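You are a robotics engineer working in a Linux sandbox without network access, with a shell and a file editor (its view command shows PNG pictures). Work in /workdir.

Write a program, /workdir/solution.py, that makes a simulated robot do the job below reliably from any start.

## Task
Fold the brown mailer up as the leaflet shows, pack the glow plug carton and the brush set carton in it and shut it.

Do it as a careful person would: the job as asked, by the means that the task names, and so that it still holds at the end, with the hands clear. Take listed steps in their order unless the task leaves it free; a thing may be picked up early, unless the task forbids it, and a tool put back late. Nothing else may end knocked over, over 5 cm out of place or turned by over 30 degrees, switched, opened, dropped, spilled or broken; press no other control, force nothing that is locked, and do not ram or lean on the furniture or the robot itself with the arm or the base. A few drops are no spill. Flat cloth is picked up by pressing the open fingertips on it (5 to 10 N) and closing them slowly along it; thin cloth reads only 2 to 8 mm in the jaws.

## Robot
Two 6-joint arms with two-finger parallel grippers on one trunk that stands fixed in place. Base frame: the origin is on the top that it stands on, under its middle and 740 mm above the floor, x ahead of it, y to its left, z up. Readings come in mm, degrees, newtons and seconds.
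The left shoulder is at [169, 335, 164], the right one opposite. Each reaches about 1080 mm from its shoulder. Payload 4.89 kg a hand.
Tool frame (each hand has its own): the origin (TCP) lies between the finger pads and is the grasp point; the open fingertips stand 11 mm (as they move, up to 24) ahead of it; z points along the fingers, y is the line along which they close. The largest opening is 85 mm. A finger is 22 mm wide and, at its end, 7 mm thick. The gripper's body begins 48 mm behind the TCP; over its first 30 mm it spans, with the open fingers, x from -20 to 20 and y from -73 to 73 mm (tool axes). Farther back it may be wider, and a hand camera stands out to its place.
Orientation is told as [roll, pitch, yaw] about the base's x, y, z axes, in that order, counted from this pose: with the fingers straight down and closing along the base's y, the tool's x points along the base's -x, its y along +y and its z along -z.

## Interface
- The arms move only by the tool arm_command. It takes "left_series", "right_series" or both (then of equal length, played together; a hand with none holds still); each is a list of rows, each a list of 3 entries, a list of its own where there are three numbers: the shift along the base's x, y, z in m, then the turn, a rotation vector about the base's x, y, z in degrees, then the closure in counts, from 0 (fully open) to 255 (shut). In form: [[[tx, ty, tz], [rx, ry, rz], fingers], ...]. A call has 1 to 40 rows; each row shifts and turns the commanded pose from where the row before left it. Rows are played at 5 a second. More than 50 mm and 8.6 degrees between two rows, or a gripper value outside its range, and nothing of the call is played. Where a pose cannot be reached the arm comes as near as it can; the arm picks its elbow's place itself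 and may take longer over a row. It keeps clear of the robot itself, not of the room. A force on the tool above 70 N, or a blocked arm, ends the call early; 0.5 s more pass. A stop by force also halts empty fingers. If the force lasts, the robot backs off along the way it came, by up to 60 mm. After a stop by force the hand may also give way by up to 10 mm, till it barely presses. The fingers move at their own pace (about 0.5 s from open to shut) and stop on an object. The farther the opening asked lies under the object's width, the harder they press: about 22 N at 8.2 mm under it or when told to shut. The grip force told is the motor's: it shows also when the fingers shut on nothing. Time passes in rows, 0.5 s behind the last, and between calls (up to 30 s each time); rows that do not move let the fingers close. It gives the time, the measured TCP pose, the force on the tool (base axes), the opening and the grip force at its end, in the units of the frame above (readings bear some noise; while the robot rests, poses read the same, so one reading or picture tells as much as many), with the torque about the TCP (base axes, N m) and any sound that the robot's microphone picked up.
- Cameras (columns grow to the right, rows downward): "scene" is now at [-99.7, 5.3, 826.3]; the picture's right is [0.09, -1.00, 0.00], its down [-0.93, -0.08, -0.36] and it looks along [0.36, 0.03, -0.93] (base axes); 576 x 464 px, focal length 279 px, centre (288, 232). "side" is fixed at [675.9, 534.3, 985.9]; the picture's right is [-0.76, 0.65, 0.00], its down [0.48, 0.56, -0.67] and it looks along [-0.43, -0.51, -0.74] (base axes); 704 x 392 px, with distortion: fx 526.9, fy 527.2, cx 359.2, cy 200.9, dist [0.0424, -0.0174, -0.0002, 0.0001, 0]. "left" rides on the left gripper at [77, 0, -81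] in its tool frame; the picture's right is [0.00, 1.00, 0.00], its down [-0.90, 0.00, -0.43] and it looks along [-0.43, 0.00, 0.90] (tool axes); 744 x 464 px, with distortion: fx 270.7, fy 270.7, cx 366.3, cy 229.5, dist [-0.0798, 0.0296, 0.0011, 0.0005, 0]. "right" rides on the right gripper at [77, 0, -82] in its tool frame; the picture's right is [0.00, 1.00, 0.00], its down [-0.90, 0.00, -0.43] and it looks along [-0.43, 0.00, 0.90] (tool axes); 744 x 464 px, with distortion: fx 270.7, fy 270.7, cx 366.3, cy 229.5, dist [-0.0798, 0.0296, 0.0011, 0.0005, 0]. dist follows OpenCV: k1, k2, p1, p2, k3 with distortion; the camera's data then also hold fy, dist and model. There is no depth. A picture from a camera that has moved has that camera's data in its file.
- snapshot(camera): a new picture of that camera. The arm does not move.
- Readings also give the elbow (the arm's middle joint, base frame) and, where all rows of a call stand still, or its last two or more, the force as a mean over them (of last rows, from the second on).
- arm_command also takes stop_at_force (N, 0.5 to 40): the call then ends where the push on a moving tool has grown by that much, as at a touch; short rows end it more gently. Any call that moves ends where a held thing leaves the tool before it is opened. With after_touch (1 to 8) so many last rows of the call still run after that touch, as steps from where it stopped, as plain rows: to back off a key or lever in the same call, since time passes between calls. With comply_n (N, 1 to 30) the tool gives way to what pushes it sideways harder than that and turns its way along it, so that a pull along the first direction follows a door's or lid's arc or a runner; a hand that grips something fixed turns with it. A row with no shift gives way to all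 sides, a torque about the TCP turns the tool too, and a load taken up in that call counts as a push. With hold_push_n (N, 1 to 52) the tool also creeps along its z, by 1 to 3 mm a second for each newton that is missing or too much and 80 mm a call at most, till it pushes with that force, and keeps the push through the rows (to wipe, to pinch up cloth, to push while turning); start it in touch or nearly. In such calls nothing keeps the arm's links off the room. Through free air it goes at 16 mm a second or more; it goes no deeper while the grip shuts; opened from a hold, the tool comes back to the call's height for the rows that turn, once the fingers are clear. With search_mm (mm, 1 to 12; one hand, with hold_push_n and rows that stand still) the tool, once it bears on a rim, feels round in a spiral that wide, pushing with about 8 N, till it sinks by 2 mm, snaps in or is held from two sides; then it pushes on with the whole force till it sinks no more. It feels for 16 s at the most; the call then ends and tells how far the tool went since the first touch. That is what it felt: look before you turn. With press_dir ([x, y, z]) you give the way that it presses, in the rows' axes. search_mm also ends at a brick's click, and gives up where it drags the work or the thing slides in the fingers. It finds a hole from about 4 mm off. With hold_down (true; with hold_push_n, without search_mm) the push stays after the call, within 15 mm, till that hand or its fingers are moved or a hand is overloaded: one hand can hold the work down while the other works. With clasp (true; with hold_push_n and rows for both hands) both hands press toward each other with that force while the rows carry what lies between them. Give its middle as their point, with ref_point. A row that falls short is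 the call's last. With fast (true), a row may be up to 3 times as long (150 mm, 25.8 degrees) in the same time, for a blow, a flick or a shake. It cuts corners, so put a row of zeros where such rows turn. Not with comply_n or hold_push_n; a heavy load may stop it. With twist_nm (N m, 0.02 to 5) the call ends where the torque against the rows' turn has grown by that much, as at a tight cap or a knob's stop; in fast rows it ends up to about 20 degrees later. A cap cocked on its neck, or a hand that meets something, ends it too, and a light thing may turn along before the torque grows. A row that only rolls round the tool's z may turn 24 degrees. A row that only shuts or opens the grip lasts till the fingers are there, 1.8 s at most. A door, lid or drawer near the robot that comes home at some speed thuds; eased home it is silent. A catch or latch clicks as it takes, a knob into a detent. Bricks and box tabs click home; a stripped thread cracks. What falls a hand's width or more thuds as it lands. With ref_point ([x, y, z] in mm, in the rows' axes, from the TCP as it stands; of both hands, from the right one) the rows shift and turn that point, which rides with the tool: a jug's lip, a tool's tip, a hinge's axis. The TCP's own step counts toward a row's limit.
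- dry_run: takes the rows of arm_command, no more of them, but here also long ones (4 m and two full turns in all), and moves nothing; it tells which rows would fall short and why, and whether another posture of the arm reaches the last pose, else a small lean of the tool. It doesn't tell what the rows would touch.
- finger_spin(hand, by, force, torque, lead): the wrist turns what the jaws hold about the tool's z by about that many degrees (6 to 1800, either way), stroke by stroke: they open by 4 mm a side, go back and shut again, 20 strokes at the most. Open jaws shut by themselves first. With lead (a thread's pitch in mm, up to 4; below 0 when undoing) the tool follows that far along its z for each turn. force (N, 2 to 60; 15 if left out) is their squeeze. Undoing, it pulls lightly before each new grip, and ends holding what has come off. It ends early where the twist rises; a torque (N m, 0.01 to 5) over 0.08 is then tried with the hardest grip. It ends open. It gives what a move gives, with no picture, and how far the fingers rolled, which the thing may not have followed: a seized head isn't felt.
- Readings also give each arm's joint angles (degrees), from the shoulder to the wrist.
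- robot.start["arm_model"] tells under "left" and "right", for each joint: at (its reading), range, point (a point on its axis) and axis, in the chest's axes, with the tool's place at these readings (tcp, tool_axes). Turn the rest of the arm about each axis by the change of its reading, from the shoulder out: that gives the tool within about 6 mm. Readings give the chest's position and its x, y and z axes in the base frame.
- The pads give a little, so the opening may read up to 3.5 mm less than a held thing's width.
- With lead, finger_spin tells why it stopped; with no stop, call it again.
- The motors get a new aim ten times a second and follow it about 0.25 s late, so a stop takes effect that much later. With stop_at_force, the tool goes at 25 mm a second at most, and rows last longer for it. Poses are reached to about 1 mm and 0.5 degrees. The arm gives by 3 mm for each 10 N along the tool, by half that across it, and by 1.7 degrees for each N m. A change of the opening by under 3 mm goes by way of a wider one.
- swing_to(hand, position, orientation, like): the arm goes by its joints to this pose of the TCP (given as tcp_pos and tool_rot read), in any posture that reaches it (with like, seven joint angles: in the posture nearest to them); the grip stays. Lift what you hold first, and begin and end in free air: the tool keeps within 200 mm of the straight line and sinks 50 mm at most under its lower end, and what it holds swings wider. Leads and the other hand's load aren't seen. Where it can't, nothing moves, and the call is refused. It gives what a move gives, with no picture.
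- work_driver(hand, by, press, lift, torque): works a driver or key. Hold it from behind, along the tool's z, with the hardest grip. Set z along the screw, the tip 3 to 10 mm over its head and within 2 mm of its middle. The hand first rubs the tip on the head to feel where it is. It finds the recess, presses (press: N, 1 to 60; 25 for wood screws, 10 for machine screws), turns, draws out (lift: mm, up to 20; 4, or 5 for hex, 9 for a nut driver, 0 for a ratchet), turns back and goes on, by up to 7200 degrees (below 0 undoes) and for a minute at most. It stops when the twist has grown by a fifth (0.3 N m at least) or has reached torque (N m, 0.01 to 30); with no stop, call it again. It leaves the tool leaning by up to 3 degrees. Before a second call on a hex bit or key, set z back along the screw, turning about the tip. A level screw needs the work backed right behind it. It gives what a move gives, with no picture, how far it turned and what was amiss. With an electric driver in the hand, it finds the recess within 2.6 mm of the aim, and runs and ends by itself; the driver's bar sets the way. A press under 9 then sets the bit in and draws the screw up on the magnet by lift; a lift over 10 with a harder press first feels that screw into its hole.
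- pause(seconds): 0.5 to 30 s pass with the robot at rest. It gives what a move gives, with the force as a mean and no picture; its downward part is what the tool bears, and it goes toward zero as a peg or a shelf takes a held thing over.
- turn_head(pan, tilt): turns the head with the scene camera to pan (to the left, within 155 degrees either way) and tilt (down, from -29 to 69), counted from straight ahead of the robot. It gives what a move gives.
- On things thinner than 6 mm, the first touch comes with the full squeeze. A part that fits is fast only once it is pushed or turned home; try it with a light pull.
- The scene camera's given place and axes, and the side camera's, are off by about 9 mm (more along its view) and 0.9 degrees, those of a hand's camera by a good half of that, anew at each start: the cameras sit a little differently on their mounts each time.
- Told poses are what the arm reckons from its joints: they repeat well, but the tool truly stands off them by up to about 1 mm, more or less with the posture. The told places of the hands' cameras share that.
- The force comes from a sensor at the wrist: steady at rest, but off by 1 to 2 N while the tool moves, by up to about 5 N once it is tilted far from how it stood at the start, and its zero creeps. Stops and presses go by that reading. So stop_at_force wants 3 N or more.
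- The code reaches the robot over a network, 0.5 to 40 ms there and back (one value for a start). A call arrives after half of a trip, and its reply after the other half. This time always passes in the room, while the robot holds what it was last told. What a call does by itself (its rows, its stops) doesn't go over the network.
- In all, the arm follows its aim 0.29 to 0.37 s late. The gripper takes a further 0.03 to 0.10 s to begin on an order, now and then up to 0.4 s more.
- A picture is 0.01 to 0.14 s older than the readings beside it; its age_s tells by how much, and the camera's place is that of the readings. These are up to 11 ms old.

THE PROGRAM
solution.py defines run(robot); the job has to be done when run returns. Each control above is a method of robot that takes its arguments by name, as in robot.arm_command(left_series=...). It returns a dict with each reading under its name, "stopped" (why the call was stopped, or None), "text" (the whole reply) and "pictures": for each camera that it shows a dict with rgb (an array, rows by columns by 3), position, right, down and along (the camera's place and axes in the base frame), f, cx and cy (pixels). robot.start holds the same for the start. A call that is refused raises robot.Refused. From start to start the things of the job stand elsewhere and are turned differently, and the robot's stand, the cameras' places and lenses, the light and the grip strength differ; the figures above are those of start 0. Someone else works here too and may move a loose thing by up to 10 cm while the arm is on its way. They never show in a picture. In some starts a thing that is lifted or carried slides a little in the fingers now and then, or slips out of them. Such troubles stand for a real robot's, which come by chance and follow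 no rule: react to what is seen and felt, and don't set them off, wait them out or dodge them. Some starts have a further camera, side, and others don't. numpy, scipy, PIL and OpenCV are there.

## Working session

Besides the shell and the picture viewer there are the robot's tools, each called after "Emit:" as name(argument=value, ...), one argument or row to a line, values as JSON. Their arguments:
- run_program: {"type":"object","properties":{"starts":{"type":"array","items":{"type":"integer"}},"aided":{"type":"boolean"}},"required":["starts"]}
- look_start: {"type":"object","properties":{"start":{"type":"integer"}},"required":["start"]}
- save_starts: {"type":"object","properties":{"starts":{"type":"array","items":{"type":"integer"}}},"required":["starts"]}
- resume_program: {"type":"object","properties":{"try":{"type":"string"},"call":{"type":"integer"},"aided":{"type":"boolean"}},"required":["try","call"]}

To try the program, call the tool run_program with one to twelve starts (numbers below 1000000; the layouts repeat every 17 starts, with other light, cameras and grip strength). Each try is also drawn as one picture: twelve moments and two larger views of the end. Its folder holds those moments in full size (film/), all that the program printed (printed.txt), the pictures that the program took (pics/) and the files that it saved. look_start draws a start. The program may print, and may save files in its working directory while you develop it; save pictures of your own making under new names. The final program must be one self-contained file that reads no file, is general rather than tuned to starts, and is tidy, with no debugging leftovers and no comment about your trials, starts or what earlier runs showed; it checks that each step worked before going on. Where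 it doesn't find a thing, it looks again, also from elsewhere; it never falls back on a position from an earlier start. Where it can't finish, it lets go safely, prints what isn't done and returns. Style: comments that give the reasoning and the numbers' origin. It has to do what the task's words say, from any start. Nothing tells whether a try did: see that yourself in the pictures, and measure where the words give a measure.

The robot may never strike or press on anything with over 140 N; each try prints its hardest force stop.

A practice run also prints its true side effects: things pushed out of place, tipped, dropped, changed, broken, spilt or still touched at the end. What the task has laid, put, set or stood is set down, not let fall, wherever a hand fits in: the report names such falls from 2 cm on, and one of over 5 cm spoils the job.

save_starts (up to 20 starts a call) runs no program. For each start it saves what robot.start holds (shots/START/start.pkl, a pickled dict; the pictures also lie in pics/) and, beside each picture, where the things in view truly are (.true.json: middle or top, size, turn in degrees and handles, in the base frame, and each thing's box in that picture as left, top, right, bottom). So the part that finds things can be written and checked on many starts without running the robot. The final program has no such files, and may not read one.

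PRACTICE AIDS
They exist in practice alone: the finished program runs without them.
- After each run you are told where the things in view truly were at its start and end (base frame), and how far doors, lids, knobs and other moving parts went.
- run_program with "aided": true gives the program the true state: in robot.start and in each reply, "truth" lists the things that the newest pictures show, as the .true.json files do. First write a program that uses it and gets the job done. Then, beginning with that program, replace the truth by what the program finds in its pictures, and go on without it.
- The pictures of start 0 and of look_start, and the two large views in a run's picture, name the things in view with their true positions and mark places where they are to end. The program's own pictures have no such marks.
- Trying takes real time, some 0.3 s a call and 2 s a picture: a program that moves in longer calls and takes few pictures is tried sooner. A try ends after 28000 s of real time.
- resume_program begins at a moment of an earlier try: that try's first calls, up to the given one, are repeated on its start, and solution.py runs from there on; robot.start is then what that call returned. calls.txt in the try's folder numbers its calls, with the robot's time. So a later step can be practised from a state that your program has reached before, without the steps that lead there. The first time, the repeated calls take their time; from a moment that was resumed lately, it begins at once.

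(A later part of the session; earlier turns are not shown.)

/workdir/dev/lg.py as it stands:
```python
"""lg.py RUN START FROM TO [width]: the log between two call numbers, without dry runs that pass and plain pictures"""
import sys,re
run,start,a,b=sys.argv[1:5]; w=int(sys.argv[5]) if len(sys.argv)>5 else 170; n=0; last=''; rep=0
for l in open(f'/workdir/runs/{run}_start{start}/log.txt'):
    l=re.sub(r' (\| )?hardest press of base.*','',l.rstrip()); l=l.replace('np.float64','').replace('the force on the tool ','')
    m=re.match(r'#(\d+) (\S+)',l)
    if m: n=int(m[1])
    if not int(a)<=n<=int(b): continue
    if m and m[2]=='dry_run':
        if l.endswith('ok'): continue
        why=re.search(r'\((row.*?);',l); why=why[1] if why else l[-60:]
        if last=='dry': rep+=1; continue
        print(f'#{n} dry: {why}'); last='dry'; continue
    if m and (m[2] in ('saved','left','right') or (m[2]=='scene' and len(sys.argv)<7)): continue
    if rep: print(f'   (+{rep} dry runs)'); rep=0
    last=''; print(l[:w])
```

```bash
cd /workdir; cat solution.py; cat runs/080_start0/log.txt | cut -c1-200; echo; cat runs/078_start0/log.txt | cut -c1-200
```

```text
import sys; sys.path.insert(0,'/workdir/dev')
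from dbg import *
def run(robot):
    robot=Spy(robot); quiet(robot); j=Job(robot); hands=j.hands
    restore(j,'/workdir/runs/075_start0/state_packed.pkl')
    def st(tag):
        robot.snapshot(camera='scene'); robot.say(tag+' '+' '.join(f'{k[0]}={robot.new.get(k,np.nan):.1f}' for k in ('back','lid','tuck','front'))+f' F{hands.force(hand)@f.axes} tip{robot.f.side(1).local(hands.fingertips(hand))} w{hands.width(hand)}',True)
    try:
        hand,f,_=j.prepare(Step(shut_needs,None))
        j.hold(OTHER[hand],rim_hold(f),22)
        way=shutting_way(f,j.folds)
        j.travel(hand,way[0]); hands.move(hand,*way[1:-7],step=10); st('80')
        hands.move(hand,raised(hands.aim[hand],45),step=8); st('up')
        def top(z,x=-42): return f.tip((x,0,z),90,0)
        hands.move(hand,top(125))
        for z in (76,73,71,70,69,68,67,66):
            hands.move(hand,top(z+6),top(z),step=6); st(f'press{z}')
            hands.move(hand,top(z+35),step=8); st('   up')
        hands.wait(30); st('later')
    except Trouble as e: print('TROUBLE',e)
shut_needs Way(margin=np.float64(25.0), hand='right', s=-1, option=()) [ 269.1 -108.9  -22.5]
#1 dry_run ok
#2 769s l24 tip[  8.9 123.2 163.6] F[0.6 0.4 0.5] w0.0 oF[ 1.  -0.9 -1.2] el118 j7 -78 
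#3 scene w+=85 t+=87 tuck=63 o+=90 i+=92 lid=-24 back=86 front=90 w-=87 t-=88 i-=91 be-=89 at[266.0, -110.0, 2.0] -22 tilt0
#4 right w+=85 t+=87 tuck=63 o+=90 i+=92 lid=-24 back=86 front=90 w-=87 t-=88 i-=91 be-=89 at[266.0, -110.0, 2.0] -22 tilt0
#5 772s l5 tip[  9.1 101.5  81.5] F[ 0.4  0.7 -0.3] w0.0 oF[ 1.2 -0.3 -1. ] el124 j7 -75 
#6 773s l5 tip[ 9.3 97.  66.6] F[-0.7  0.1  3.5] w0.0 oF[ 1.4 -1.  -1.1] el124 j7 -75 
#7 775s l5 tip[ 9.3 96.5 66.3] F[-0.3  1.   9.5] w0.0 oF[ 1.6 -0.8 -1.3] el124 j7 -75 
#8 776s l5 tip[ 9.3 96.7 66.2] F[-0.3  0.8 14.7] w0.0 oF[ 1.5 -0.6 -1.3] el125 j7 -75 
#9 778s l5 tip[ 9.1 96.9 66.2] F[-2.2 -0.  20.4] w0.0 oF[ 1.2 -0.3 -1.6] el125 j7 -75 
#10 780s l4 tip[ 9.2 96.8 66.2] F[-0.4 -0.1 19.2] w0.0 oF[ 1.6 -0.3 -1.3] el125 j7 -75 
#11 dry_run ok
#12 784s r18 tip[ 98.8   1.9 241.4] F[0.9 0.  0. ] w49.6 oF[-1.9 -0.  20.6] el106 j7 -57 
#13 792s r40 tip[-23.    3.2  82.6] F[-2.8 -0.8  2.8] w58.4 oF[-0.1  0.9 19.6] el138 j7 -23 
#14 793s r2 tip[-24.8   3.4  76.8] F[-2.5 -1.1  3.4] w58.0 oF[ 2.1  0.9 19.2] el138 j7 -25 
#15 scene tuck=111 t+=87 w+=88 lid=60 o+=90 i+=92 front=90 w-=88 t-=88 back=91 i-=91 o-=90 at[267.0, -110.0, 2.0] -22 tilt0
80 b=91.1 l=60.2 t=110.8 f=90.4 F[-2.5  1.1  3.4] tip[-25.8   3.1  76.8] w58.0
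#16 795s r6 tip[-25.6   3.2  96. ] F[-2.6 -0.4  3. ] w55.2 oF[1.  0.7 1.7] el136 j7 -24 stopped in row 5 (right hand): the held thing left the tool
#17 796s l1 tip[ 8.8 95.9 66.1] F[ 1.9  0.9 21.6] w0.0 oF[-2.5 -0.5  3.1] el125 j7 -75 
#18 798s r4 tip[-24.9   1.8 119.3] F[ 0.3 -0.5  0.7] w50.4 oF[ 1.6  0.5 21.5] el134 j7 -25 
#19 scene w+=89 tuck=81 t+=87 o+=90 i+=92 lid=45 w-=88 front=90 t-=88 back=91 i-=91 o-=90 at[270.0, -112.0, 2.0] -23 tilt0
up b=91.2 l=44.6 t=81.4 f=90.4 F[0.3 0.5 0.7] tip[-28.5   2.1 119.3] w50.4
#20 799s r1 tip[-43.9   1.7 124.4] F[-0.8 -1.2  1. ] w0.0 oF[ 1.6  0.7 21.4] el132 j7 -26 
#21 801s r9 tip[-46.6   1.   76.7] F[-9.4 -5.7  7.5] w0.0 oF[ 5.7  2.5 20.1] el137 j7 -26 
#22 scene t+=87 tuck=53 w+=89 o+=90 i+=92 front=90 lid=88 t-=88 w-=89 i-=91 o-=90 back=84 at[277.0, -114.0, 2.0] -19 tilt0
press76 b=83.6 l=88.1 t=53.3 f=90.4 F[-9.5  5.7  7.5] tip[-53.7   3.8  76.7] w0.0
#23 803s r5 tip[-50.7   4.7 110. ] F[-0.5  0.3  1.3] w0.0 oF[ 5.6  2.  20.2] el134 j7 -26 
#24 scene t+=87 w+=89 tuck=62 o+=90 i+=92 lid=67 front=90 w-=88 t-=88 back=84 i-=91 o-=90 at[277.0, -114.0, 2.0] -19 tilt0
   up b=83.7 l=66.6 t=62.2 f=90.4 F[-0.6 -0.3  1.3] tip[-50.7   4.7 110. ] w0.0
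#25 805s r7 tip[-54.7   3.4  74.3] F[-12.3  -6.1   9.8] w0.0 oF[ 6.7  3.4 20.2] el137 j7 -26 
#26 scene t+=87 tuck=64 w+=89 o+=90 i+=92 front=90 lid=85 t-=88 w-=89 i-=91 back=84 o-=90 at[282.0, -115.0, 2.0] -16 tilt0
press73 b=83.6 l=85.0 t=64.2 f=90.5 F[-11.9   6.9   9.8] tip[-59.5   5.8  74.3] w0.0
#27 806s r5 tip[-55.9   7.  107.1] F[-0.7 -0.9  0.8] w0.0 oF[ 7.   3.2 20.4] el134 j7 -26 
#28 scene w+=89 tuck=71 t+=87 o+=90 i+=92 lid=63 front=90 w-=88 t-=88 back=84 i-=91 o-=90 at[282.0, -115.0, 2.0] -16 tilt0
   up b=83.6 l=62.7 t=71.3 f=90.5 F[-0.6  1.   0.8] tip[-55.9   7.  107.1] w0.0
#29 808s r7 tip[-58.5   6.4  73.2] F[-12.   -4.6  12. ] w0.0 oF[ 6.4  5.8 20.7] el137 j7 -26 
#30 scene t+=87 tuck=78 w+=89 o+=90 i+=92 front=91 lid=79 w-=89 t-=88 i-=91 back=84 o-=90 be-=90 at[286.0, -116.0, 2.0] -14 tilt0
press71 b=83.6 l=79.0 t=78.3 f=91.2 F[-11.4   5.9  12. ] tip[-62.4   8.4  73.2] w0.0
#31 810s r5 tip[-59.5   8.7 104.4] F[ 0.2 -0.1  0.6] w0.0 oF[ 6.6  5.1 20.6] el134 j7 -26 
#32 scene tuck=72 w+=89 t+=87 o+=90 i+=92 lid=62 front=91 w-=88 back=84 t-=88 i-=91 o-=90 be-=89 at[286.0, -116.0, 2.0] -14 tilt0
   up b=83.7 l=62.4 t=72.5 f=91.2 F[0.3 0.1 0.6] tip[-59.5   8.7 104.4] w0.0
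#33 812s r6 tip[-62.6   9.   73. ] F[-12.3  -1.3  14.1] w0.0 oF[ 6.7  4.4 20.7] el138 j7 -26 
#34 scene tuck=82 t+=87 w+=89 o+=90 i+=92 front=91 lid=77 w-=89 t-=88 i-=91 back=84 o-=90 be-=89 at[286.0, -116.0, 2.0] -14 tilt0
press70 b=83.7 l=76.7 t=81.7 f=91.2 F[-12.    3.1  14.1] tip[-62.6   9.   73. ] w0.0
#35 814s r5 tip[-59.4   8.4 103.7] F[-0.6 -0.5  0.1] w0.0 oF[ 6.6  3.9 20. ] el134 j7 -26 
#36 scene tuck=74 w+=89 t+=87 o+=90 i+=92 lid=62 front=91 w-=88 back=84 t-=88 i-=91 o-=90 be-=89 at[287.0, -116.0, 2.0] -13 tilt0
   up b=83.7 l=62.0 t=73.8 f=91.2 F[-0.5  0.5  0.1] tip[-60.2   9.2 103.7] w0.0
#37 815s r6 tip[-63.4   9.9  71.7] F[-12.5  -3.7  13. ] w0.0 oF[ 6.2  3.4 20.1] el138 j7 -26 
#38 scene tuck=82 t+=87 w+=89 o+=90 i+=92 front=91 lid=77 w-=89 t-=88 back=84 i-=91 o-=90 be-=89 at[287.0, -117.0, 2.0] -13 tilt0
press69 b=83.7 l=76.6 t=81.8 f=91.2 F[-11.7   5.7  13. ] tip[-63.6  10.8  71.7] w0.0
#39 817s r5 tip[-60.3  10.6 102.6] F[-0.3 -0.5  0.3] w0.0 oF[ 6.3  3.3 20.5] el135 j7 -26 
#40 scene w+=89 tuck=74 t+=87 o+=90 i+=92 lid=62 front=91 w-=88 back=84 t-=88 i-=91 o-=90 be-=89 at[287.0, -117.0, 2.0] -13 tilt0
   up b=83.7 l=62.1 t=74.5 f=91.2 F[-0.2  0.5  0.3] tip[-60.3  10.6 102.6] w0.0
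#41 819s r6 tip[-63.2  10.7  70.7] F[-13.3  -2.4  13.4] w0.0 oF[ 6.4  2.9 20.4] el138 j7 -26 
#42 scene tuck=82 t+=87 w+=89 o+=90 i+=92 front=91 lid=76 w-=89 t-=88 back=84 i-=91 o-=90 be-=89 at[287.0, -117.0, 2.0] -13 tilt0
press68 b=83.7 l=76.5 t=82.0 f=91.2 F[-12.7   4.5  13.4] tip[-63.2  10.7  70.7] w0.0
#43 820s r5 tip[-60.2  10.4 101.7] F[ 0.4 -0.6 -0.1] w0.0 oF[ 6.4  2.5 20.8] el135 j7 -26 
#44 scene w+=89 tuck=75 t+=87 o+=90 i+=92 lid=62 front=91 w-=88 back=84 t-=88 i-=91 o-=90 be-=89 at[288.0, -117.0, 2.0] -12 tilt0
   up b=83.7 l=61.8 t=75.1 f=91.2 F[ 0.5  0.5 -0.1] tip[-61.   11.3 101.7] w0.0
#45 822s r6 tip[-64.1  11.6  69.5] F[-11.8  -0.2  12. ] w0.0 oF[ 6.6  2.2 20.7] el138 j7 -26 
#46 scene tuck=82 t+=87 w+=89 o+=90 i+=92 front=91 lid=77 w-=89 t-=88 back=84 i-=91 o-=90 be-=89 at[288.0, -117.0, 2.0] -12 tilt0
press67 b=83.7 l=76.6 t=81.9 f=91.2 F[-11.6   2.3  12. ] tip[-64.1  11.6  69.5] w0.0
#47 824s r5 tip[-61.3  11.3 101.2] F[ 0.  -1.1  0.4] w0.0 oF[ 6.6  1.2 20.6] el135 j7 -26 
#48 scene w+=89 tuck=75 t+=87 o+=90 i+=92 lid=62 front=91 w-=88 back=84 t-=88 i-=91 o-=90 be-=89 at[289.0, -118.0, 2.0] -12 tilt0
   up b=83.7 l=61.7 t=75.1 f=91.2 F[0.2 1.1 0.4] tip[-62.5  12.1 101.2] w0.0
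#49 826s r6 tip[-65.1  12.5  68.3] F[-9.8 -3.1 11.1] w0.0 oF[ 6.5  0.9 20.4] el138 j7 -26 
#50 scene tuck=82 t+=87 w+=89 o+=90 i+=92 front=91 lid=76 w-=89 t-=88 back=84 i-=91 o-=90 be-=89 at[289.0, -118.0, 2.0] -12 tilt0
press66 b=83.7 l=76.5 t=82.0 f=91.2 F[-9.   4.8 11.1] tip[-65.1  12.5  68.3] w0.0
#51 827s r5 tip[-62.6  12.  100.2] F[ 0.2 -1.   0. ] w0.0 oF[ 6.4  1.2 20.4] el135 j7 -26 
#52 scene w+=89 tuck=76 t+=87 o+=90 i+=92 lid=62 front=91 w-=88 back=84 t-=88 i-=91 o-=90 be-=89 at[290.0, -118.0, 2.0] -11 tilt0
   up b=83.7 l=61.6 t=75.7 f=91.2 F[0.4 0.9 0. ] tip[-63.3  12.9 100.2] w0.0
#53 pause {'seconds': 30}
#54 scene w+=89 tuck=76 t+=88 o+=90 i+=92 lid=62 front=91 w-=88 back=84 t-=88 i-=91 o-=90 be-=89 at[289.0, -118.0, 2.0] -11 tilt0
later b=83.8 l=61.6 t=76.1 f=91.2 F[-1.   1.6  0.7] tip[-62.6  13.  100. ] w0.0

shut_needs Way(margin=np.float64(25.0), hand='right', s=-1, option=()) [ 269.1 -108.9  -22.5]
#1 scene tuck=63 w-=87 lid=-24 w+=85 t-=88 be-=89 back=86 o-=90 i-=91 t+=87 front=90 i+=92 at[266.0, -110.0, 2.0] -22 tilt0
start b=85.5 l=-23.9 t=63.4 f=90.4 F[-0.1  0.3 -1.7] tip[ 198.  -129.6  318.7]
#2 dry_run ok
#3 769s l24 tip[  8.8 122.8 163.9] F[ 0.2  0.5 -0.1] w0.0 oF[ 1.  -0.6 -1.4] el118 j7 -78 
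#4 scene w+=85 t+=87 tuck=63 o+=90 i+=92 lid=-24 back=86 front=90 w-=87 t-=88 i-=91 be-=89 at[266.0, -110.0, 2.0] -22 tilt0
#5 right w+=85 t+=87 tuck=63 o+=90 i+=92 lid=-24 back=86 front=90 w-=87 t-=88 i-=91 be-=89 at[266.0, -110.0, 2.0] -22 tilt0
#6 773s l5 tip[  8.9 101.2  81.6] F[0.1 0.2 0. ] w0.0 oF[ 1.1 -0.5 -1.5] el124 j7 -75 
#7 774s l5 tip[ 9.1 96.9 66.7] F[0.3 0.3 3.5] w0.0 oF[ 1.1 -0.5 -1.6] el124 j7 -75 
#8 776s l5 tip[ 9.2 96.7 66.4] F[-2.2  0.2 10. ] w0.0 oF[ 1.3 -0.2 -1.5] el124 j7 -75 
#9 778s l5 tip[ 9.3 96.8 66.3] F[ 0.2  0.2 14.2] w0.0 oF[ 0.8 -0.2 -1.8] el125 j7 -75 
#10 779s l5 tip[ 9.3 96.7 66.3] F[-1.2 -0.  19.8] w0.0 oF[ 1.3 -0.1 -1.6] el125 j7 -75 
#11 781s l4 tip[ 9.4 96.4 66.2] F[-2.4  0.  22.2] w0.0 oF[ 1.4 -0.2 -1.2] el125 j7 -75 
#12 dry_run ok
#13 785s r18 tip[137.4   0.2 212.8] F[ 0.3 -0.4 -0.3] w49.6 oF[-1.6 -0.1 22. ] el105 j7 -60 
#14 786s r1 tip[106.3   0.5 188.2] F[ 0.7 -0.4 -0.1] w49.6 oF[-1.7  0.1 21.8] el111 j7 -58 
#15 787s r4 tip[ 75.1   1.  179. ] F[ 0.9 -0.9 -0.2] w49.6 oF[-1.6 -0.1 22. ] el115 j7 -56 
#16 scene tuck=79 t+=87 o+=90 i+=92 w+=85 lid=-14 w-=87 back=86 front=90 t-=88 be-=89 i-=91 at[266.0, -110.0, 2.0] -22 tilt0
(-15, 72, 38) b=85.5 l=-13.9 t=79.4 f=90.4 F[ 0.9  0.9 -0.2] tip[ 75.1   1.  179. ]
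#17 789s r6 tip[ 32.2   1.4 165.2] F[ 0.6 -0.4  1.5] w50.0 oF[-1.3  0.1 22. ] el120 j7 -52 
#18 scene tuck=81 t+=87 w+=85 o+=90 i+=92 lid=8 w-=87 back=86 front=90 t-=88 be-=89 i-=91 at[266.0, -110.0, 2.0] -22 tilt0
(5, 80, 38) b=85.5 l=7.9 t=80.9 f=90.4 F[0.6 0.4 1.5] tip[ 32.2   1.4 165.2]
#19 791s r6 tip[  0.8   2.1 143. ] F[ 0.7 -0.1  0.8] w50.0 oF[-1.   0.3 22. ] el127 j7 -41 
#20 scene tuck=85 w+=85 t+=87 o+=90 lid=28 i+=92 w-=87 back=87 t-=88 front=90 i-=91 o-=90 at[266.0, -110.0, 2.0] -22 tilt0
(25, 88, 38) b=87.0 l=28.1 t=84.6 f=90.4 F[0.7 0.  0.8] tip[  0.8   2.1 143. ]
#21 793s r6 tip[-14.7   2.4 118.3] F[-0.5 -1.3  3.6] w50.4 oF[ 0.1  0.3 20.8] el134 j7 -28 
#22 scene tuck=95 w+=88 t+=87 lid=44 o+=90 i+=92 w-=88 front=90 t-=88 back=88 i-=91 o-=90 at[266.0, -110.0, 2.0] -22 tilt0
(42, 98, 38) b=87.7 l=43.8 t=95.3 f=90.4 F[-0.4  1.3  3.6] tip[-14.7   2.4 118.3]
#23 794s r3 tip[-14.9   2.5 104.6] F[-1.9  1.5  3.4] w50.8 oF[-0.4  0.5 21.7] el136 j7 -25 
#24 scene tuck=104 w+=88 t+=87 lid=51 o+=90 i+=92 w-=88 front=90 t-=88 back=88 i-=91 o-=90 at[266.0, -110.0, 2.0] -22 tilt0
(50, 108, 37) b=87.7 l=51.0 t=104.5 f=90.4 F[-1.9 -1.5  3.4] tip[-14.9   2.5 104.6]
#25 795s r3 tip[-14.2   2.6  96.9] F[-2.7  0.5  6.5] w52.0 oF[-0.3  0.4 21.5] el137 j7 -24 
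#26 scene tuck=109 w+=88 t+=87 lid=56 o+=90 i+=92 front=90 w-=88 t-=88 back=88 i-=91 o-=90 at[266.0, -110.0, 2.0] -22 tilt0
(56, 113, 35) b=87.7 l=55.5 t=108.7 f=90.4 F[-2.7 -0.5  6.5] tip[-14.2   2.6  96.9]
#27 796s r3 tip[-17.4   2.5  92. ] F[-3.2 -0.5  7. ] w52.0 oF[-0.5  0.4 21.4] el137 j7 -24 
#28 scene tuck=106 t+=87 w+=88 lid=61 o+=90 i+=92 front=90 w-=88 t-=88 back=88 i-=91 o-=90 at[266.0, -110.0, 2.0] -22 tilt0
(62, 111, 30) b=87.7 l=61.1 t=106.1 f=90.4 F[-3.2  0.6  7. ] tip[-17.4   2.5  92. ]
#29 798s r3 tip[-21.2   2.2  84.6] F[-0.9 -0.1  1.8] w50.4 oF[0.9 1.1 1.6] el138 j7 -22 stopped in row 3 (right hand): the held thing left the tool
#30 799s l1 tip[10.  96.4 66.4] F[ 0.8  0.7 23.9] w0.0 oF[-0.6 -0.4  1.1] el125 j7 -75 
#31 800s r2 tip[-21.4   2.6  84.9] F[1.2 0.8 3.7] w50.4 oF[ 0.8  1.1 23.8] el138 j7 -22 
#32 scene t+=87 tuck=103 w+=89 lid=68 o+=90 i+=92 front=90 w-=89 t-=88 back=88 i-=91 o-=90 at[266.0, -110.0, 2.0] -22 tilt0
(70, 103, 24) b=88.5 l=68.5 t=103.1 f=90.4 F[ 1.2 -0.8  3.7] tip[-21.4   2.6  84.9]
#33 801s r3 tip[-24.6   2.6  76.5] F[-0.5 -1.1  3.4] w50.0 oF[ 0.5  0.6 24.1] el138 j7 -24 
#34 scene t+=87 lid=80 w+=89 tuck=98 o+=90 i+=92 front=90 w-=89 t-=88 back=88 i-=91 o-=90 at[266.0, -110.0, 2.0] -22 tilt0
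(80, 96, 12) b=88.5 l=79.7 t=97.7 f=90.4 F[-0.5  1.1  3.4] tip[-24.6   2.6  76.5]
#35 802s r3 tip[-25.4   2.6  69.9] F[-1.5 -0.2  2.5] w50.0 oF[ 0.7  0.3 23.8] el138 j7 -27 
#36 scene t+=87 lid=89 w+=89 tuck=91 o+=90 i+=92 front=90 t-=88 w-=89 back=88 i-=91 o-=90 at[266.0, -110.0, 2.0] -22 tilt0
(88, 91, 2) b=88.5 l=88.6 t=90.8 f=90.4 F[-1.5  0.2  2.5] tip[-25.4   2.6  69.9]
#37 804s r3 tip[-25.3   2.3  67.3] F[-1.1 -2.6  7. ] w50.0 oF[ 0.7  0.6 23.9] el138 j7 -27 
#38 scene t+=87 lid=91 w+=89 tuck=89 o+=90 i+=92 front=90 t-=88 back=88 w-=89 i-=91 o-=90 at[266.0, -110.0, 2.0] -22 tilt0
(91, 90, 0) b=88.5 l=90.8 t=88.6 f=90.4 F[-1.1  2.6  7. ] tip[-25.3   2.3  67.3]
#38 saved in
#39 805s r6 tip[-24.9   1.7  95.4] F[-0.5 -0.5 -0.6] w49.6 oF[-0.3  0.4 25.2] el136 j7 -27 
#40 scene t+=87 w+=89 o+=90 lid=91 i+=92 tuck=89 front=90 t-=88 w-=89 back=88 i-=91 o-=90 at[266.0, -110.0, 2.0] -22 tilt0
up b=88.5 l=90.8 t=88.6 f=90.4 F[-0.5  0.5 -0.6] tip[-24.9   1.7  95.4]
#41 pause {'seconds': 10}
#42 scene t+=87 w+=89 o+=90 lid=91 i+=92 tuck=89 front=90 t-=88 w-=89 back=88 i-=91 o-=90 at[266.0, -110.0, 2.0] -22 tilt0
later b=88.5 l=90.8 t=88.7 f=90.3 F[0.5 0.6 0.5] tip[-24.9   1.7  95.3]
```

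```bash
cd /workdir; grep -n "shut_needs" runs/079_start1/log.txt | head; python3 dev/lg.py 079 1 395 470 190 s | tail -60; ls runs/079_start1 runs/079_start1/film
```

```text
439:shut_needs Way(margin=np.float64(25.0), hand='left', s=1, option=()) [322.8 -89.3  -9.5]
466:shut_needs Way(margin=np.float64(25.0), hand='left', s=1, option=()) [323.8 -88.8  -9.4]
#395 758s l9 tip[-28.2  -1.6  67.7] F[-0.5 -2.5  3.4] w53.6 oF[-0.   0.1 20.4] el111 j7 -48
#396 pause {'seconds': 6}
#397 767s l5 tip[-28.5  -1.3 105.8] F[-1.1  0.   0.3] w50.3 oF[ 0.   0.3 20.5] el109 j7 -48
#399 773s l26 tip[  9.3 400.9 320.7] F[ 2.1 -2.9  5.2] w0.0 oF[ 0.6 -0.8 20.2] el99 j7 24
#400 774s r3 tip[   4.2 -123.2  162.3] F[ 0.5  1.  -0.8] w0.0 oF[ 3.1 -2.   4.5] el140 j7 -79
#402 780s r22 tip[ 115.8 -198.4  321.1] F[-0.   0.2 -3. ] w0.0 oF[ 3.1 -2.7  5. ] el99 j7 24
#403 scene t-=84 w-=89 be-=90 lid=66 o-=90 i-=95 back=91 tuck=103 front=87 w+=89 t+=88 be+=90 at[322.0, -89.0, 2.0] -10 tilt0
#405 look front=87 back=91 lid=66 tuck=96/103 fe+=85/90 be+=5/90 w+=85/89 o+=90 t+=90 i+=90 fe-=81/90 be-=82/90 w-=87 o-=88 t-=90/84 i-=90/95 at[324. -89.  -9.] err[1.7 0.5] 0.6
shut_needs Way(margin=(25.0), hand='left', s=1, option=()) [323.8 -88.8  -9.4]
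#407 787s r22 tip[   7.9 -120.1  164.2] F[ 0.2  0.4 -0.4] w0.0 oF[ 3.6 -2.5  4.1] el139 j7 -78
#408 scene t-=84 w-=89 o-=90 be-=90 lid=66 tuck=103 back=91 front=87 w+=89 t+=88 i+=92 be+=90 at[322.0, -89.0, 2.0] -10 tilt0
#410 790s r5 tip[  7.4 -98.7  82. ] F[ 0.3  0.2 -0.4] w0.0 oF[ 3.1 -2.7  4.2] el148 j7 -73
#411 792s r5 tip[  7.7 -94.9  66.8] F[-0.7  0.3  4. ] w0.0 oF[ 3.7 -3.1  4.8] el149 j7 -72
#412 793s r5 tip[  7.8 -94.7  66.6] F[-1.8 -0.4  8.5] w0.0 oF[ 3.6 -3.2  5.1] el149 j7 -72
#413 795s r5 tip[  7.8 -94.1  66.3] F[-1.3 -0.3 16. ] w0.0 oF[ 3.5 -3.2  5.3] el149 j7 -72
#414 797s r5 tip[  7.8 -93.9  66.3] F[-2.4 -0.  21.5] w0.0 oF[ 3.6 -3.7  4.9] el149 j7 -73
#415 798s r4 tip[  7.8 -94.5  66.3] F[-0.2  0.1 20.9] w0.0 oF[ 3.7 -3.1  5.2] el150 j7 -73
#417 804s l26 tip[-25.2   1.7 148. ] F[-1.8 -0.3  0.5] w50.3 oF[ 0.4  0.6 20.6] el110 j7 -46
#418 808s l16 tip[-27.1   1.8  67.6] F[0.9 1.5 7.1] w49.1 oF[ 0.5  0.7 20.6] el111 j7 -48
#419 pause {'seconds': 6}
#420 816s l5 tip[-28.8   1.8 104.6] F[-1.2 -0.8 -0.2] w50.3 oF[ 0.2 -0.2 20.6] el109 j7 -48
#422 822s l26 tip[ 10.6 400.6 320.5] F[ 3.2 -2.2  5.2] w0.0 oF[-0.2 -0.6 20.5] el99 j7 24
#423 823s r3 tip[   6.8 -121.4  162.1] F[ 0.3  0.8 -0.7] w0.0 oF[ 2.8 -2.1  4.4] el140 j7 -78
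#425 828s r23 tip[ 116.4 -198.7  320.9] F[ 0.1 -0.1 -2.9] w0.0 oF[ 2.3 -3.1  5.4] el99 j7 24
#426 scene t-=84 be-=90 w-=89 o-=90 i-=95 lid=89 back=90 tuck=90 front=87 t+=88 w+=89 be+=90 at[322.0, -89.0, 2.0] -10 tilt0
#428 look front=86 back=91 lid=83/89 tuck=85/90 fe+=83/90 be+=5/90 w+=85/89 o+=88 t+=90 i+=90 fe-=82/90 be-=82/90 w-=87 o-=88 t-=90/84 i-=90/95 at[324. -89.  -9.] err[ 1.8 -0.1] 0.5
#428 shut_lid done 1596s
The mailer is folded, packed and shut.
runs/079_start1:
calls.txt
film
film.png
log.txt
look019.pkl
look041.pkl
look059.pkl
look088.pkl
look114.pkl
look125.pkl
look153.pkl
look186.pkl
look197.pkl
look249.pkl
look260.pkl
look312.pkl
look337.pkl
look359.pkl
look381.pkl
look405.pkl
look428.pkl
pics
printed.txt
solution.py
state_114.pkl
state_125.pkl
state_153.pkl
state_186.pkl
state_19.pkl
state_197.pkl
state_249.pkl
state_260.pkl
state_312.pkl
state_337.pkl
state_359.pkl
state_381.pkl
state_405.pkl
state_41.pkl
state_428.pkl
state_59.pkl
state_88.pkl

runs/079_start1/film:
00_0s.png
01_68s.png
02_110s.png
03_216s.png
04_379s.png
05_447s.png
06_511s.png
07_578s.png
08_682s.png
09_773s.png
10_787s.png
11_829s.png
```

```bash
cd /workdir; python3 dev/lg.py 079 1 380 398 190 s; echo; grep -n "shut_needs" runs/079_start2/log.txt; tail -75 runs/079_start2/log.txt | cut -c1-190 | grep -v "dry_run\|saved\| left \| right "; cat runs/079_start1/printed.txt | tail -20; cat dev/geo.py | head -60
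```

```text
#381 look front=91 back=84 lid=-25 tuck=63 fe+=82/90 be+=6/89 w+=85 o+=89 t+=90 i+=90 fe-=81/90 be-=80/89 w-=87 o-=88 t-=90/84 i-=90/95 at[323. -89. -10.] err[ 0.8 -0.2] 0.5
#381 next_packing done 1415s
shut_needs Way(margin=(25.0), hand='left', s=1, option=()) [322.8 -89.3  -9.5]
#383 731s r22 tip[   5.1 -121.4  164.4] F[0.2 0.3 0.1] w0.0 oF[ 2.  -2.7  4.4] el139 j7 -78
#384 scene w-=87 t-=84 o-=90 i-=95 tuck=63 be-=89 lid=-25 back=84 front=91 w+=88 t+=88 i+=92 at[322.0, -89.0, 2.0] -10 tilt0
#386 734s r5 tip[   5.5 -100.2   82.6] F[0.3 0.2 0.3] w0.0 oF[ 2.8 -3.1  4.5] el148 j7 -73
#387 736s r5 tip[  5.5 -95.9  66.7] F[-0.5  0.4  2.8] w0.0 oF[ 2.9 -2.7  4.6] el149 j7 -72
#388 737s r5 tip[  5.6 -95.4  66.4] F[-2.9 -0.1 11. ] w0.0 oF[ 2.7 -3.   4.5] el149 j7 -72
#389 739s r5 tip[  5.6 -95.2  66.2] F[-1.1 -0.3 15.7] w0.0 oF[ 2.6 -2.9  4.3] el149 j7 -72
#390 741s r5 tip[  5.6 -95.5  66.2] F[-2.7  0.2 18.9] w0.0 oF[ 2.8 -3.   5. ] el149 j7 -73
#391 742s r4 tip[  5.7 -95.   66. ] F[-0.3  0.  21.1] w0.0 oF[ 2.9 -2.7  5.1] el150 j7 -72
#393 747s l22 tip[100.7  -0.7 241.7] F[ 0.3 -1.7  1.3] w50.3 oF[-0.3  0.5 20.7] el60 j7 -64
#394 756s l40 tip[-23.6  -1.2  82. ] F[-3.9  0.1  3. ] w54.7 oF[ 0.3 -0.2 20.5] el113 j7 -46
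#395 758s l9 tip[-28.2  -1.6  67.7] F[-0.5 -2.5  3.4] w53.6 oF[-0.   0.1 20.4] el111 j7 -48
#396 pause {'seconds': 6}
#397 767s l5 tip[-28.5  -1.3 105.8] F[-1.1  0.   0.3] w50.3 oF[ 0.   0.3 20.5] el109 j7 -48

468:shut_needs Way(margin=np.float64(25.0), hand='left', s=1, option=()) [348.3  53.8 -40.3]
497:shut_needs Way(margin=np.float64(25.0), hand='left', s=1, option=()) [348.6  53.4 -39.5]
#392 784s l13 tip[-45.2   0.8  97.6] F[ 0.7  0.4 -0.6] w47.9 oF[-0.4  0.   0. ] el128 j7 84 
#393 scene front=91 t+=88 t-=86 fe+=90 fe-=90 i+=91 i-=93 o+=90 lid=-25 back=85 o-=90 w+=89 at[348.0, 54.0, 2.0] -40 tilt0
#395 787s l6 tip[ 0.5  1.2 51.9] F[ 0.9 -0.  -1.3] w47.9 oF[-0.9 -0.1 -0.4] el125 j7 84 
#396 789s l9 tip[ 0.8  1.3 27.8] F[1.  0.5 0.8] w47.9 oF[-0.4 -0.2 -0.1] el127 j7 84 stopped in row 8 (left hand): the force on the tool changed by as much as was asked; the commanded pose n
#397 791s l1 tip[ 0.4  0.9 29.3] F[ 1.7  0.4 -0.1] w55.1 oF[-0.6 -0.5 -0.1] el127 j7 84 
#398 792s l4 tip[-0.5  0.3 98.4] F[ 0.3  0.5 -0.5] w55.1 oF[-0.3 -0.9 -0.2] el122 j7 85 
in box 0.4829059829059829
#401 796s l12 tip[-119.7  226.5  319.9] F[ 1.4  2.6 -1.5] w0.0 oF[-0.4 -0.3 -0.5] el99 j7 24 
#402 scene w+=89 t+=88 w-=85 tuck=63 fe+=90 o+=90 i+=91 be+=89 lid=-25 front=91 at[348.0, 54.0, 2.0] -40 tilt0
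#404 look front=91 back=85 lid=-25 tuck=66 fe+=90 be+=90 w+=87 o+=88 t+=90 i+=90 fe-=85/90 be-=83/90 w-=82/85 o-=87 t-=92/86 i-=93 at[348.  54. -40.] err[0.3 0.1] -0.3
#404 next_packing done 1541s
shut_needs Way(margin=np.float64(25.0), hand='left', s=1, option=()) [348.3  53.8 -40.3]
#406 802s r19 tip[   4.4 -120.4  165.1] F[-0.5 -0.   0.3] w0.0 oF[ 0.7  3.5 -0.9] el131 j7 -8 
#407 scene w-=85 t-=86 tuck=63 o-=90 i-=93 be-=89 fe-=90 lid=-25 back=85 front=91 w+=89 t+=88 at[348.0, 54.0, 2.0] -40 tilt0
#409 806s r5 tip[  4.3 -98.5  82.1] F[ 0.1 -0.3  0.3] w0.0 oF[ 1.   3.  -1.1] el136 j7 -8 
#410 807s r5 tip[  5.3 -94.4  68. ] F[-0.1 -1.6  5. ] w0.0 oF[ 0.8  2.9 -1.4] el137 j7 -8 
#411 809s r5 tip[  5.3 -93.7  67.8] F[-0.3 -1.5  9.9] w0.0 oF[ 0.4  2.6 -1.2] el137 j7 -8 
#412 811s r5 tip[  5.3 -93.8  67.8] F[-0.1 -1.5 14.1] w0.0 oF[ 0.7  2.8 -1.4] el137 j7 -8 
#413 813s r5 tip[  5.3 -93.5  67.6] F[-0.2 -2.7 21. ] w0.0 oF[ 0.9  2.8 -1.2] el137 j7 -8 
#414 814s r4 tip[  5.3 -93.5  67.6] F[-0.2 -2.7 21.1] w0.0 oF[ 0.9  3.  -1.2] el137 j7 -8 
#416 820s l25 tip[ 96.5  -0.4 240.8] F[ 0.6 -0.  -0.5] w49.6 oF[ 1.3 -0.6 21.2] el70 j7 -93 
#417 829s l40 tip[-26.5   0.7  82.4] F[-1.7  0.5  2.9] w55.1 oF[ 1.2 -1.  20.7] el133 j7 -96 
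#419 832s r1 tip[  4.8 -94.4  67.3] F[ 1.3 -1.  23.9] w0.0 oF[-0.1  0.2  2.8] el137 j7 -7 
#420 835s l7 tip[-30.    0.2  69.2] F[-0.2  0.4  8.2] w53.7 oF[ 1.3 -0.8 23.5] el131 j7 -96 
#421 pause {'seconds': 6}
#422 844s l5 tip[-30.3  -0.1 104.8] F[ 1.4  0.2 -0.7] w50.0 oF[ 1.7 -0.6 24. ] el128 j7 -96 
#424 850s l30 tip[-120.6  225.   320. ] F[ 1.5  3.1 -2. ] w0.0 oF[ 1.  -1.2 23.2] el99 j7 24 
#425 852s r3 tip[   3.8 -122.1  162.2] F[-0.5 -0.5 -0.6] w0.0 oF[ 1.7  3.3 -1.6] el133 j7 -8 
#427 857s r20 tip[ 272.  -239.6  320.7] F[-1.   0.1  0. ] w0.0 oF[ 1.5  2.9 -1.5] el99 j7 24 
#428 scene t+=88 w+=89 fe+=90 o+=90 i+=91 be+=90 lid=78 tuck=100 front=89 t-=86 at[348.0, 54.0, 2.0] -40 tilt0
#430 look front=78/89 back=93/85 lid=77 tuck=92/100 fe+=90 be+=90 w+=87 o+=88 t+=90 i+=90 fe-=82/90 be-=86/89 w-=82/85 o-=88 t-=92/86 i-=93 at[349.  53. -39.] err[ 0.9 -0.1] 0.5
shut_needs Way(margin=np.float64(25.0), hand='left', s=1, option=()) [348.6  53.4 -39.5]
#432 863s r19 tip[   6.7 -121.4  164.9] F[-0.1 -0.3  0. ] w0.0 oF[ 1.6  2.9 -1.6] el131 j7 -10 
#433 scene t-=86 w-=89 o-=90 i-=93 be-=90 fe-=90 lid=78 tuck=100 back=91 front=89 t+=88 w+=89 at[348.0, 54.0, 2.0] -40 tilt0
#435 867s r5 tip[  7.  -99.4  82.2] F[-0.1 -0.6  0.2] w0.0 oF[ 1.1  3.3 -1.5] el136 j7 -10 
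#436 868s r5 tip[  6.6 -95.   67.7] F[-0.9 -1.3  4.5] w0.0 oF[ 1.6  3.3 -1.6] el137 j7 -9 
#437 870s r5 tip[  6.5 -94.4  67.5] F[-0.8 -2.   9.6] w0.0 oF[ 1.7  2.7 -1.8] el137 j7 -9 
#438 872s r5 tip[  6.6 -94.6  67.3] F[-0.8 -0.6 13.4] w0.0 oF[ 1.1  3.  -1.4] el137 j7 -9 
#439 874s r5 tip[  6.7 -94.1  67.1] F[-1.1 -2.5 21.1] w0.0 oF[ 1.3  3.2 -1.3] el137 j7 -9 
#440 875s r4 tip[  6.7 -94.2  67.1] F[ 1.3 -1.3 20.9] w0.0 oF[ 1.5  3.1 -1.6] el137 j7 -9 
#442 882s l29 tip[-27.   -1.5 140.8] F[ 0.8  0.1 -0.3] w49.6 oF[ 1.2 -1.  21. ] el128 j7 -95 
#443 885s l13 tip[-28.5  -1.8  67.8] F[2.  0.7 2.7] w50.0 oF[ 1.6 -0.8 20.9] el130 j7 -95 
#444 pause {'seconds': 6}
#445 893s l5 tip[-29.2  -1.9 106.6] F[ 1.1  0.3 -0.4] w49.6 oF[ 1.2 -1.1 20.8] el127 j7 -95 
#447 900s l30 tip[-118.6  226.1  319.8] F[ 1.1  2.5 -1.4] w0.0 oF[ 1.2 -0.8 21.3] el99 j7 24 
#448 901s r3 tip[   6.6 -121.9  163. ] F[-0.  -0.6 -1.3] w0.0 oF[ 1.5  2.9 -1. ] el132 j7 -10 
#450 906s r19 tip[ 271.2 -241.2  321.5] F[-0.7 -0.3  0. ] w0.0 oF[ 1.2  3.4 -1.5] el99 j7 24 
#451 scene t+=88 fe+=90 w+=89 o+=90 i+=91 be+=90 lid=89 tuck=91 front=89 back=90 at[348.0, 54.0, 2.0] -40 tilt0
#453 look front=89 back=92 lid=87 tuck=87/91 fe+=90 be+=90 w+=87 o+=87 t+=90 i+=90 fe-=85/90 be-=86/90 w-=81/89 o-=88 t-=92/86 i-=93 at[348.  54. -40.] err[ 0.1 -0.3] 0.1
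#453 shut_lid done 1729s
The mailer is folded, packed and shut.
#186 next_wall done 720s
#231 448s r5 tip[ 32.1 -88.3  25.9] F[-1.2  3.7 32.8] w9.5 oF[ 1.9  2.7 26.4] el150 j7 -15 heard: click, click
#294 580s l5 tip[31.5 87.5 24.1] F[-3.4  8.1 29.1] w9.5 oF[-2.2 -2.6 26.5] el134 j7 33 heard: click, click
#312 next_side done 1229s
#428 shut_lid done 1596s
The mailer is folded, packed and shut.
import sys; sys.path.insert(0,'/workdir/dev')
from lib import *
# name: parent, hinge point, direction in which the panel lies from it, outline
def panels():
    P={'base':(None,None,None,[(-54,-90.5),(54,-90.5),(54,90.5),(-54,90.5)]),
       'FW':('base',(-54,0),180,[(-54,-87),(-54,87),(-119,87),(-119,-87)]),
       'BW':('base',(54,0),0,[(54,-87),(54,87),(119,87),(119,-87)]),
       'L':('BW',(119,0),0,[(119,-80),(119,80),(224,80),(224,-80)]),
       'TF':('L',(224,0),0,[(224,-74.5),(224,74.5),(270,74.5),(282,60),(282,-60),(270,-74.5)])}
    for n,s in (('L',1),('R',-1)):
        m=lambda pts,sx=1:[(sx*x,s*y) for x,y in pts]
        ear=[(57.5,87),(116.5,87),(115,113),(101,137.5),(57.5,137.5)]
        P[n+'FE']=('FW',(0,s*87),s*90,m(ear,-1)); P[n+'BE']=('BW',(0,s*87),s*90,m(ear))
        P[n+'LW']=('L',(0,s*80),s*90,m([(122,80),(125,95),(136,114),(165,135),(198,135),(217,80)]))
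        P[n+'OW']=('base',(0,s*90.5),s*90,m([(-55.5,90.5),(55.5,90.5),(55.5,155.5),(-55.5,155.5)]))
        P[n+'WT']=(n+'OW',(0,s*155.5),s*90,m([(-55.5,155.5),(55.5,155.5),(51.5,162),(-51.5,162)]))
        P[n+'IW']=(n+'WT',(0,s*162),s*90,m([(-51.5,162),(51.5,162),(49,226),(-49,226)]))
    return P
PAN=panels()
def fk(ang):
    T={}
    for n,(par,hp,az,out) in PAN.items():
        if par is None: T[n]=(np.eye(3),np.zeros(3)); continue
        R=rot(np.cross(heading(az),Z),ang.get(n,0)); h=A(*hp,1.5); Rp,tp=T[par]
        T[n]=(Rp@R,Rp@(h-R@h)+tp)
    return T
def boxpts(x,y,z,step=5):
    g=[np.linspace(a,b,max(2,int(abs(b-a)/step)+2)) for a,b in (x,y,z)]
    P=np.stack(np.meshgrid(*g),-1).reshape(-1,3)
    on=np.zeros(len(P),bool)
    for i in range(3): on|=(P[:,i]==g[i][0])|(P[:,i]==g[i][-1])
    return P[on]
def bar(a,b,hx,r):
    out=[]
    for t in np.linspace(0,1,12):
        c=np.array(a)*(1-t)+np.array(b)*t
        for k in range(8): out+=[(x,c[0]+r*cosd(45*k),c[1]+r*sind(45*k)) for x in np.linspace(-hx,hx,5)]
    return np.array(out)
_c={}
def cloud(w):
    w=round(w)
    if w in _c: return _c[w]
    t=tipd(w); h=w/2; parts={}
    side=lambda P: np.vstack([P,P*A(1,-1,1)])
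    parts['pad']=side(boxpts((-11,11),(h,h+7),(t-37.5,t),4))
    kn=(62+h/4,-62)
    parts['link']=side(np.vstack([bar((h+10,t-30),(h+25,t-51),13,6),bar((h+7,t-51),(13,-78),19.5,6),bar((h+25,t-51),(kn[0]-6,kn[1]),13,6),bar((kn[0]-6,kn[1]),(31,-84),13,6)]))
    ring=np.array([(43*cosd(a),43*sind(a),z) for a in range(0,360,12) for z in np.arange(-290,-79,8)])
    parts['body']=np.vstack([boxpts((-20,20),(-30,30),(-80,-48),7),ring])
    parts['cam']=boxpts((45,97),(-21,21),(-112,-72),7)
    _c[w]=parts; return parts
def dist(P,n,T):
    R,t=T[n]; q=(P-t)@R; out=np.array(PAN[n][3],float); e=np.roll(out,-1,0)-out
    d=q[:,None,:2]-out; k=np.clip((d*e).sum(-1)/(e*e).sum(-1),0,1); de=np.linalg.norm(d-k[...,None]*e,axis=-1).min(1)
    cr=d[...,0]*e[:,1]-d[...,1]*e[:,0]; de[(cr>0).all(1)|(cr<0).all(1)]=0
    return np.hypot(de,q[:,2]-1.5).min()-1.5
def world(p): R=tool(p.cam,p.lean); return {k:p.tcp+v@R.T for k,v in cloud(p.w).items()}
def clear(p,ang,skip=(),lim=10):
    T=fk(ang); out=[]
    for k,P in world(p).items():
```

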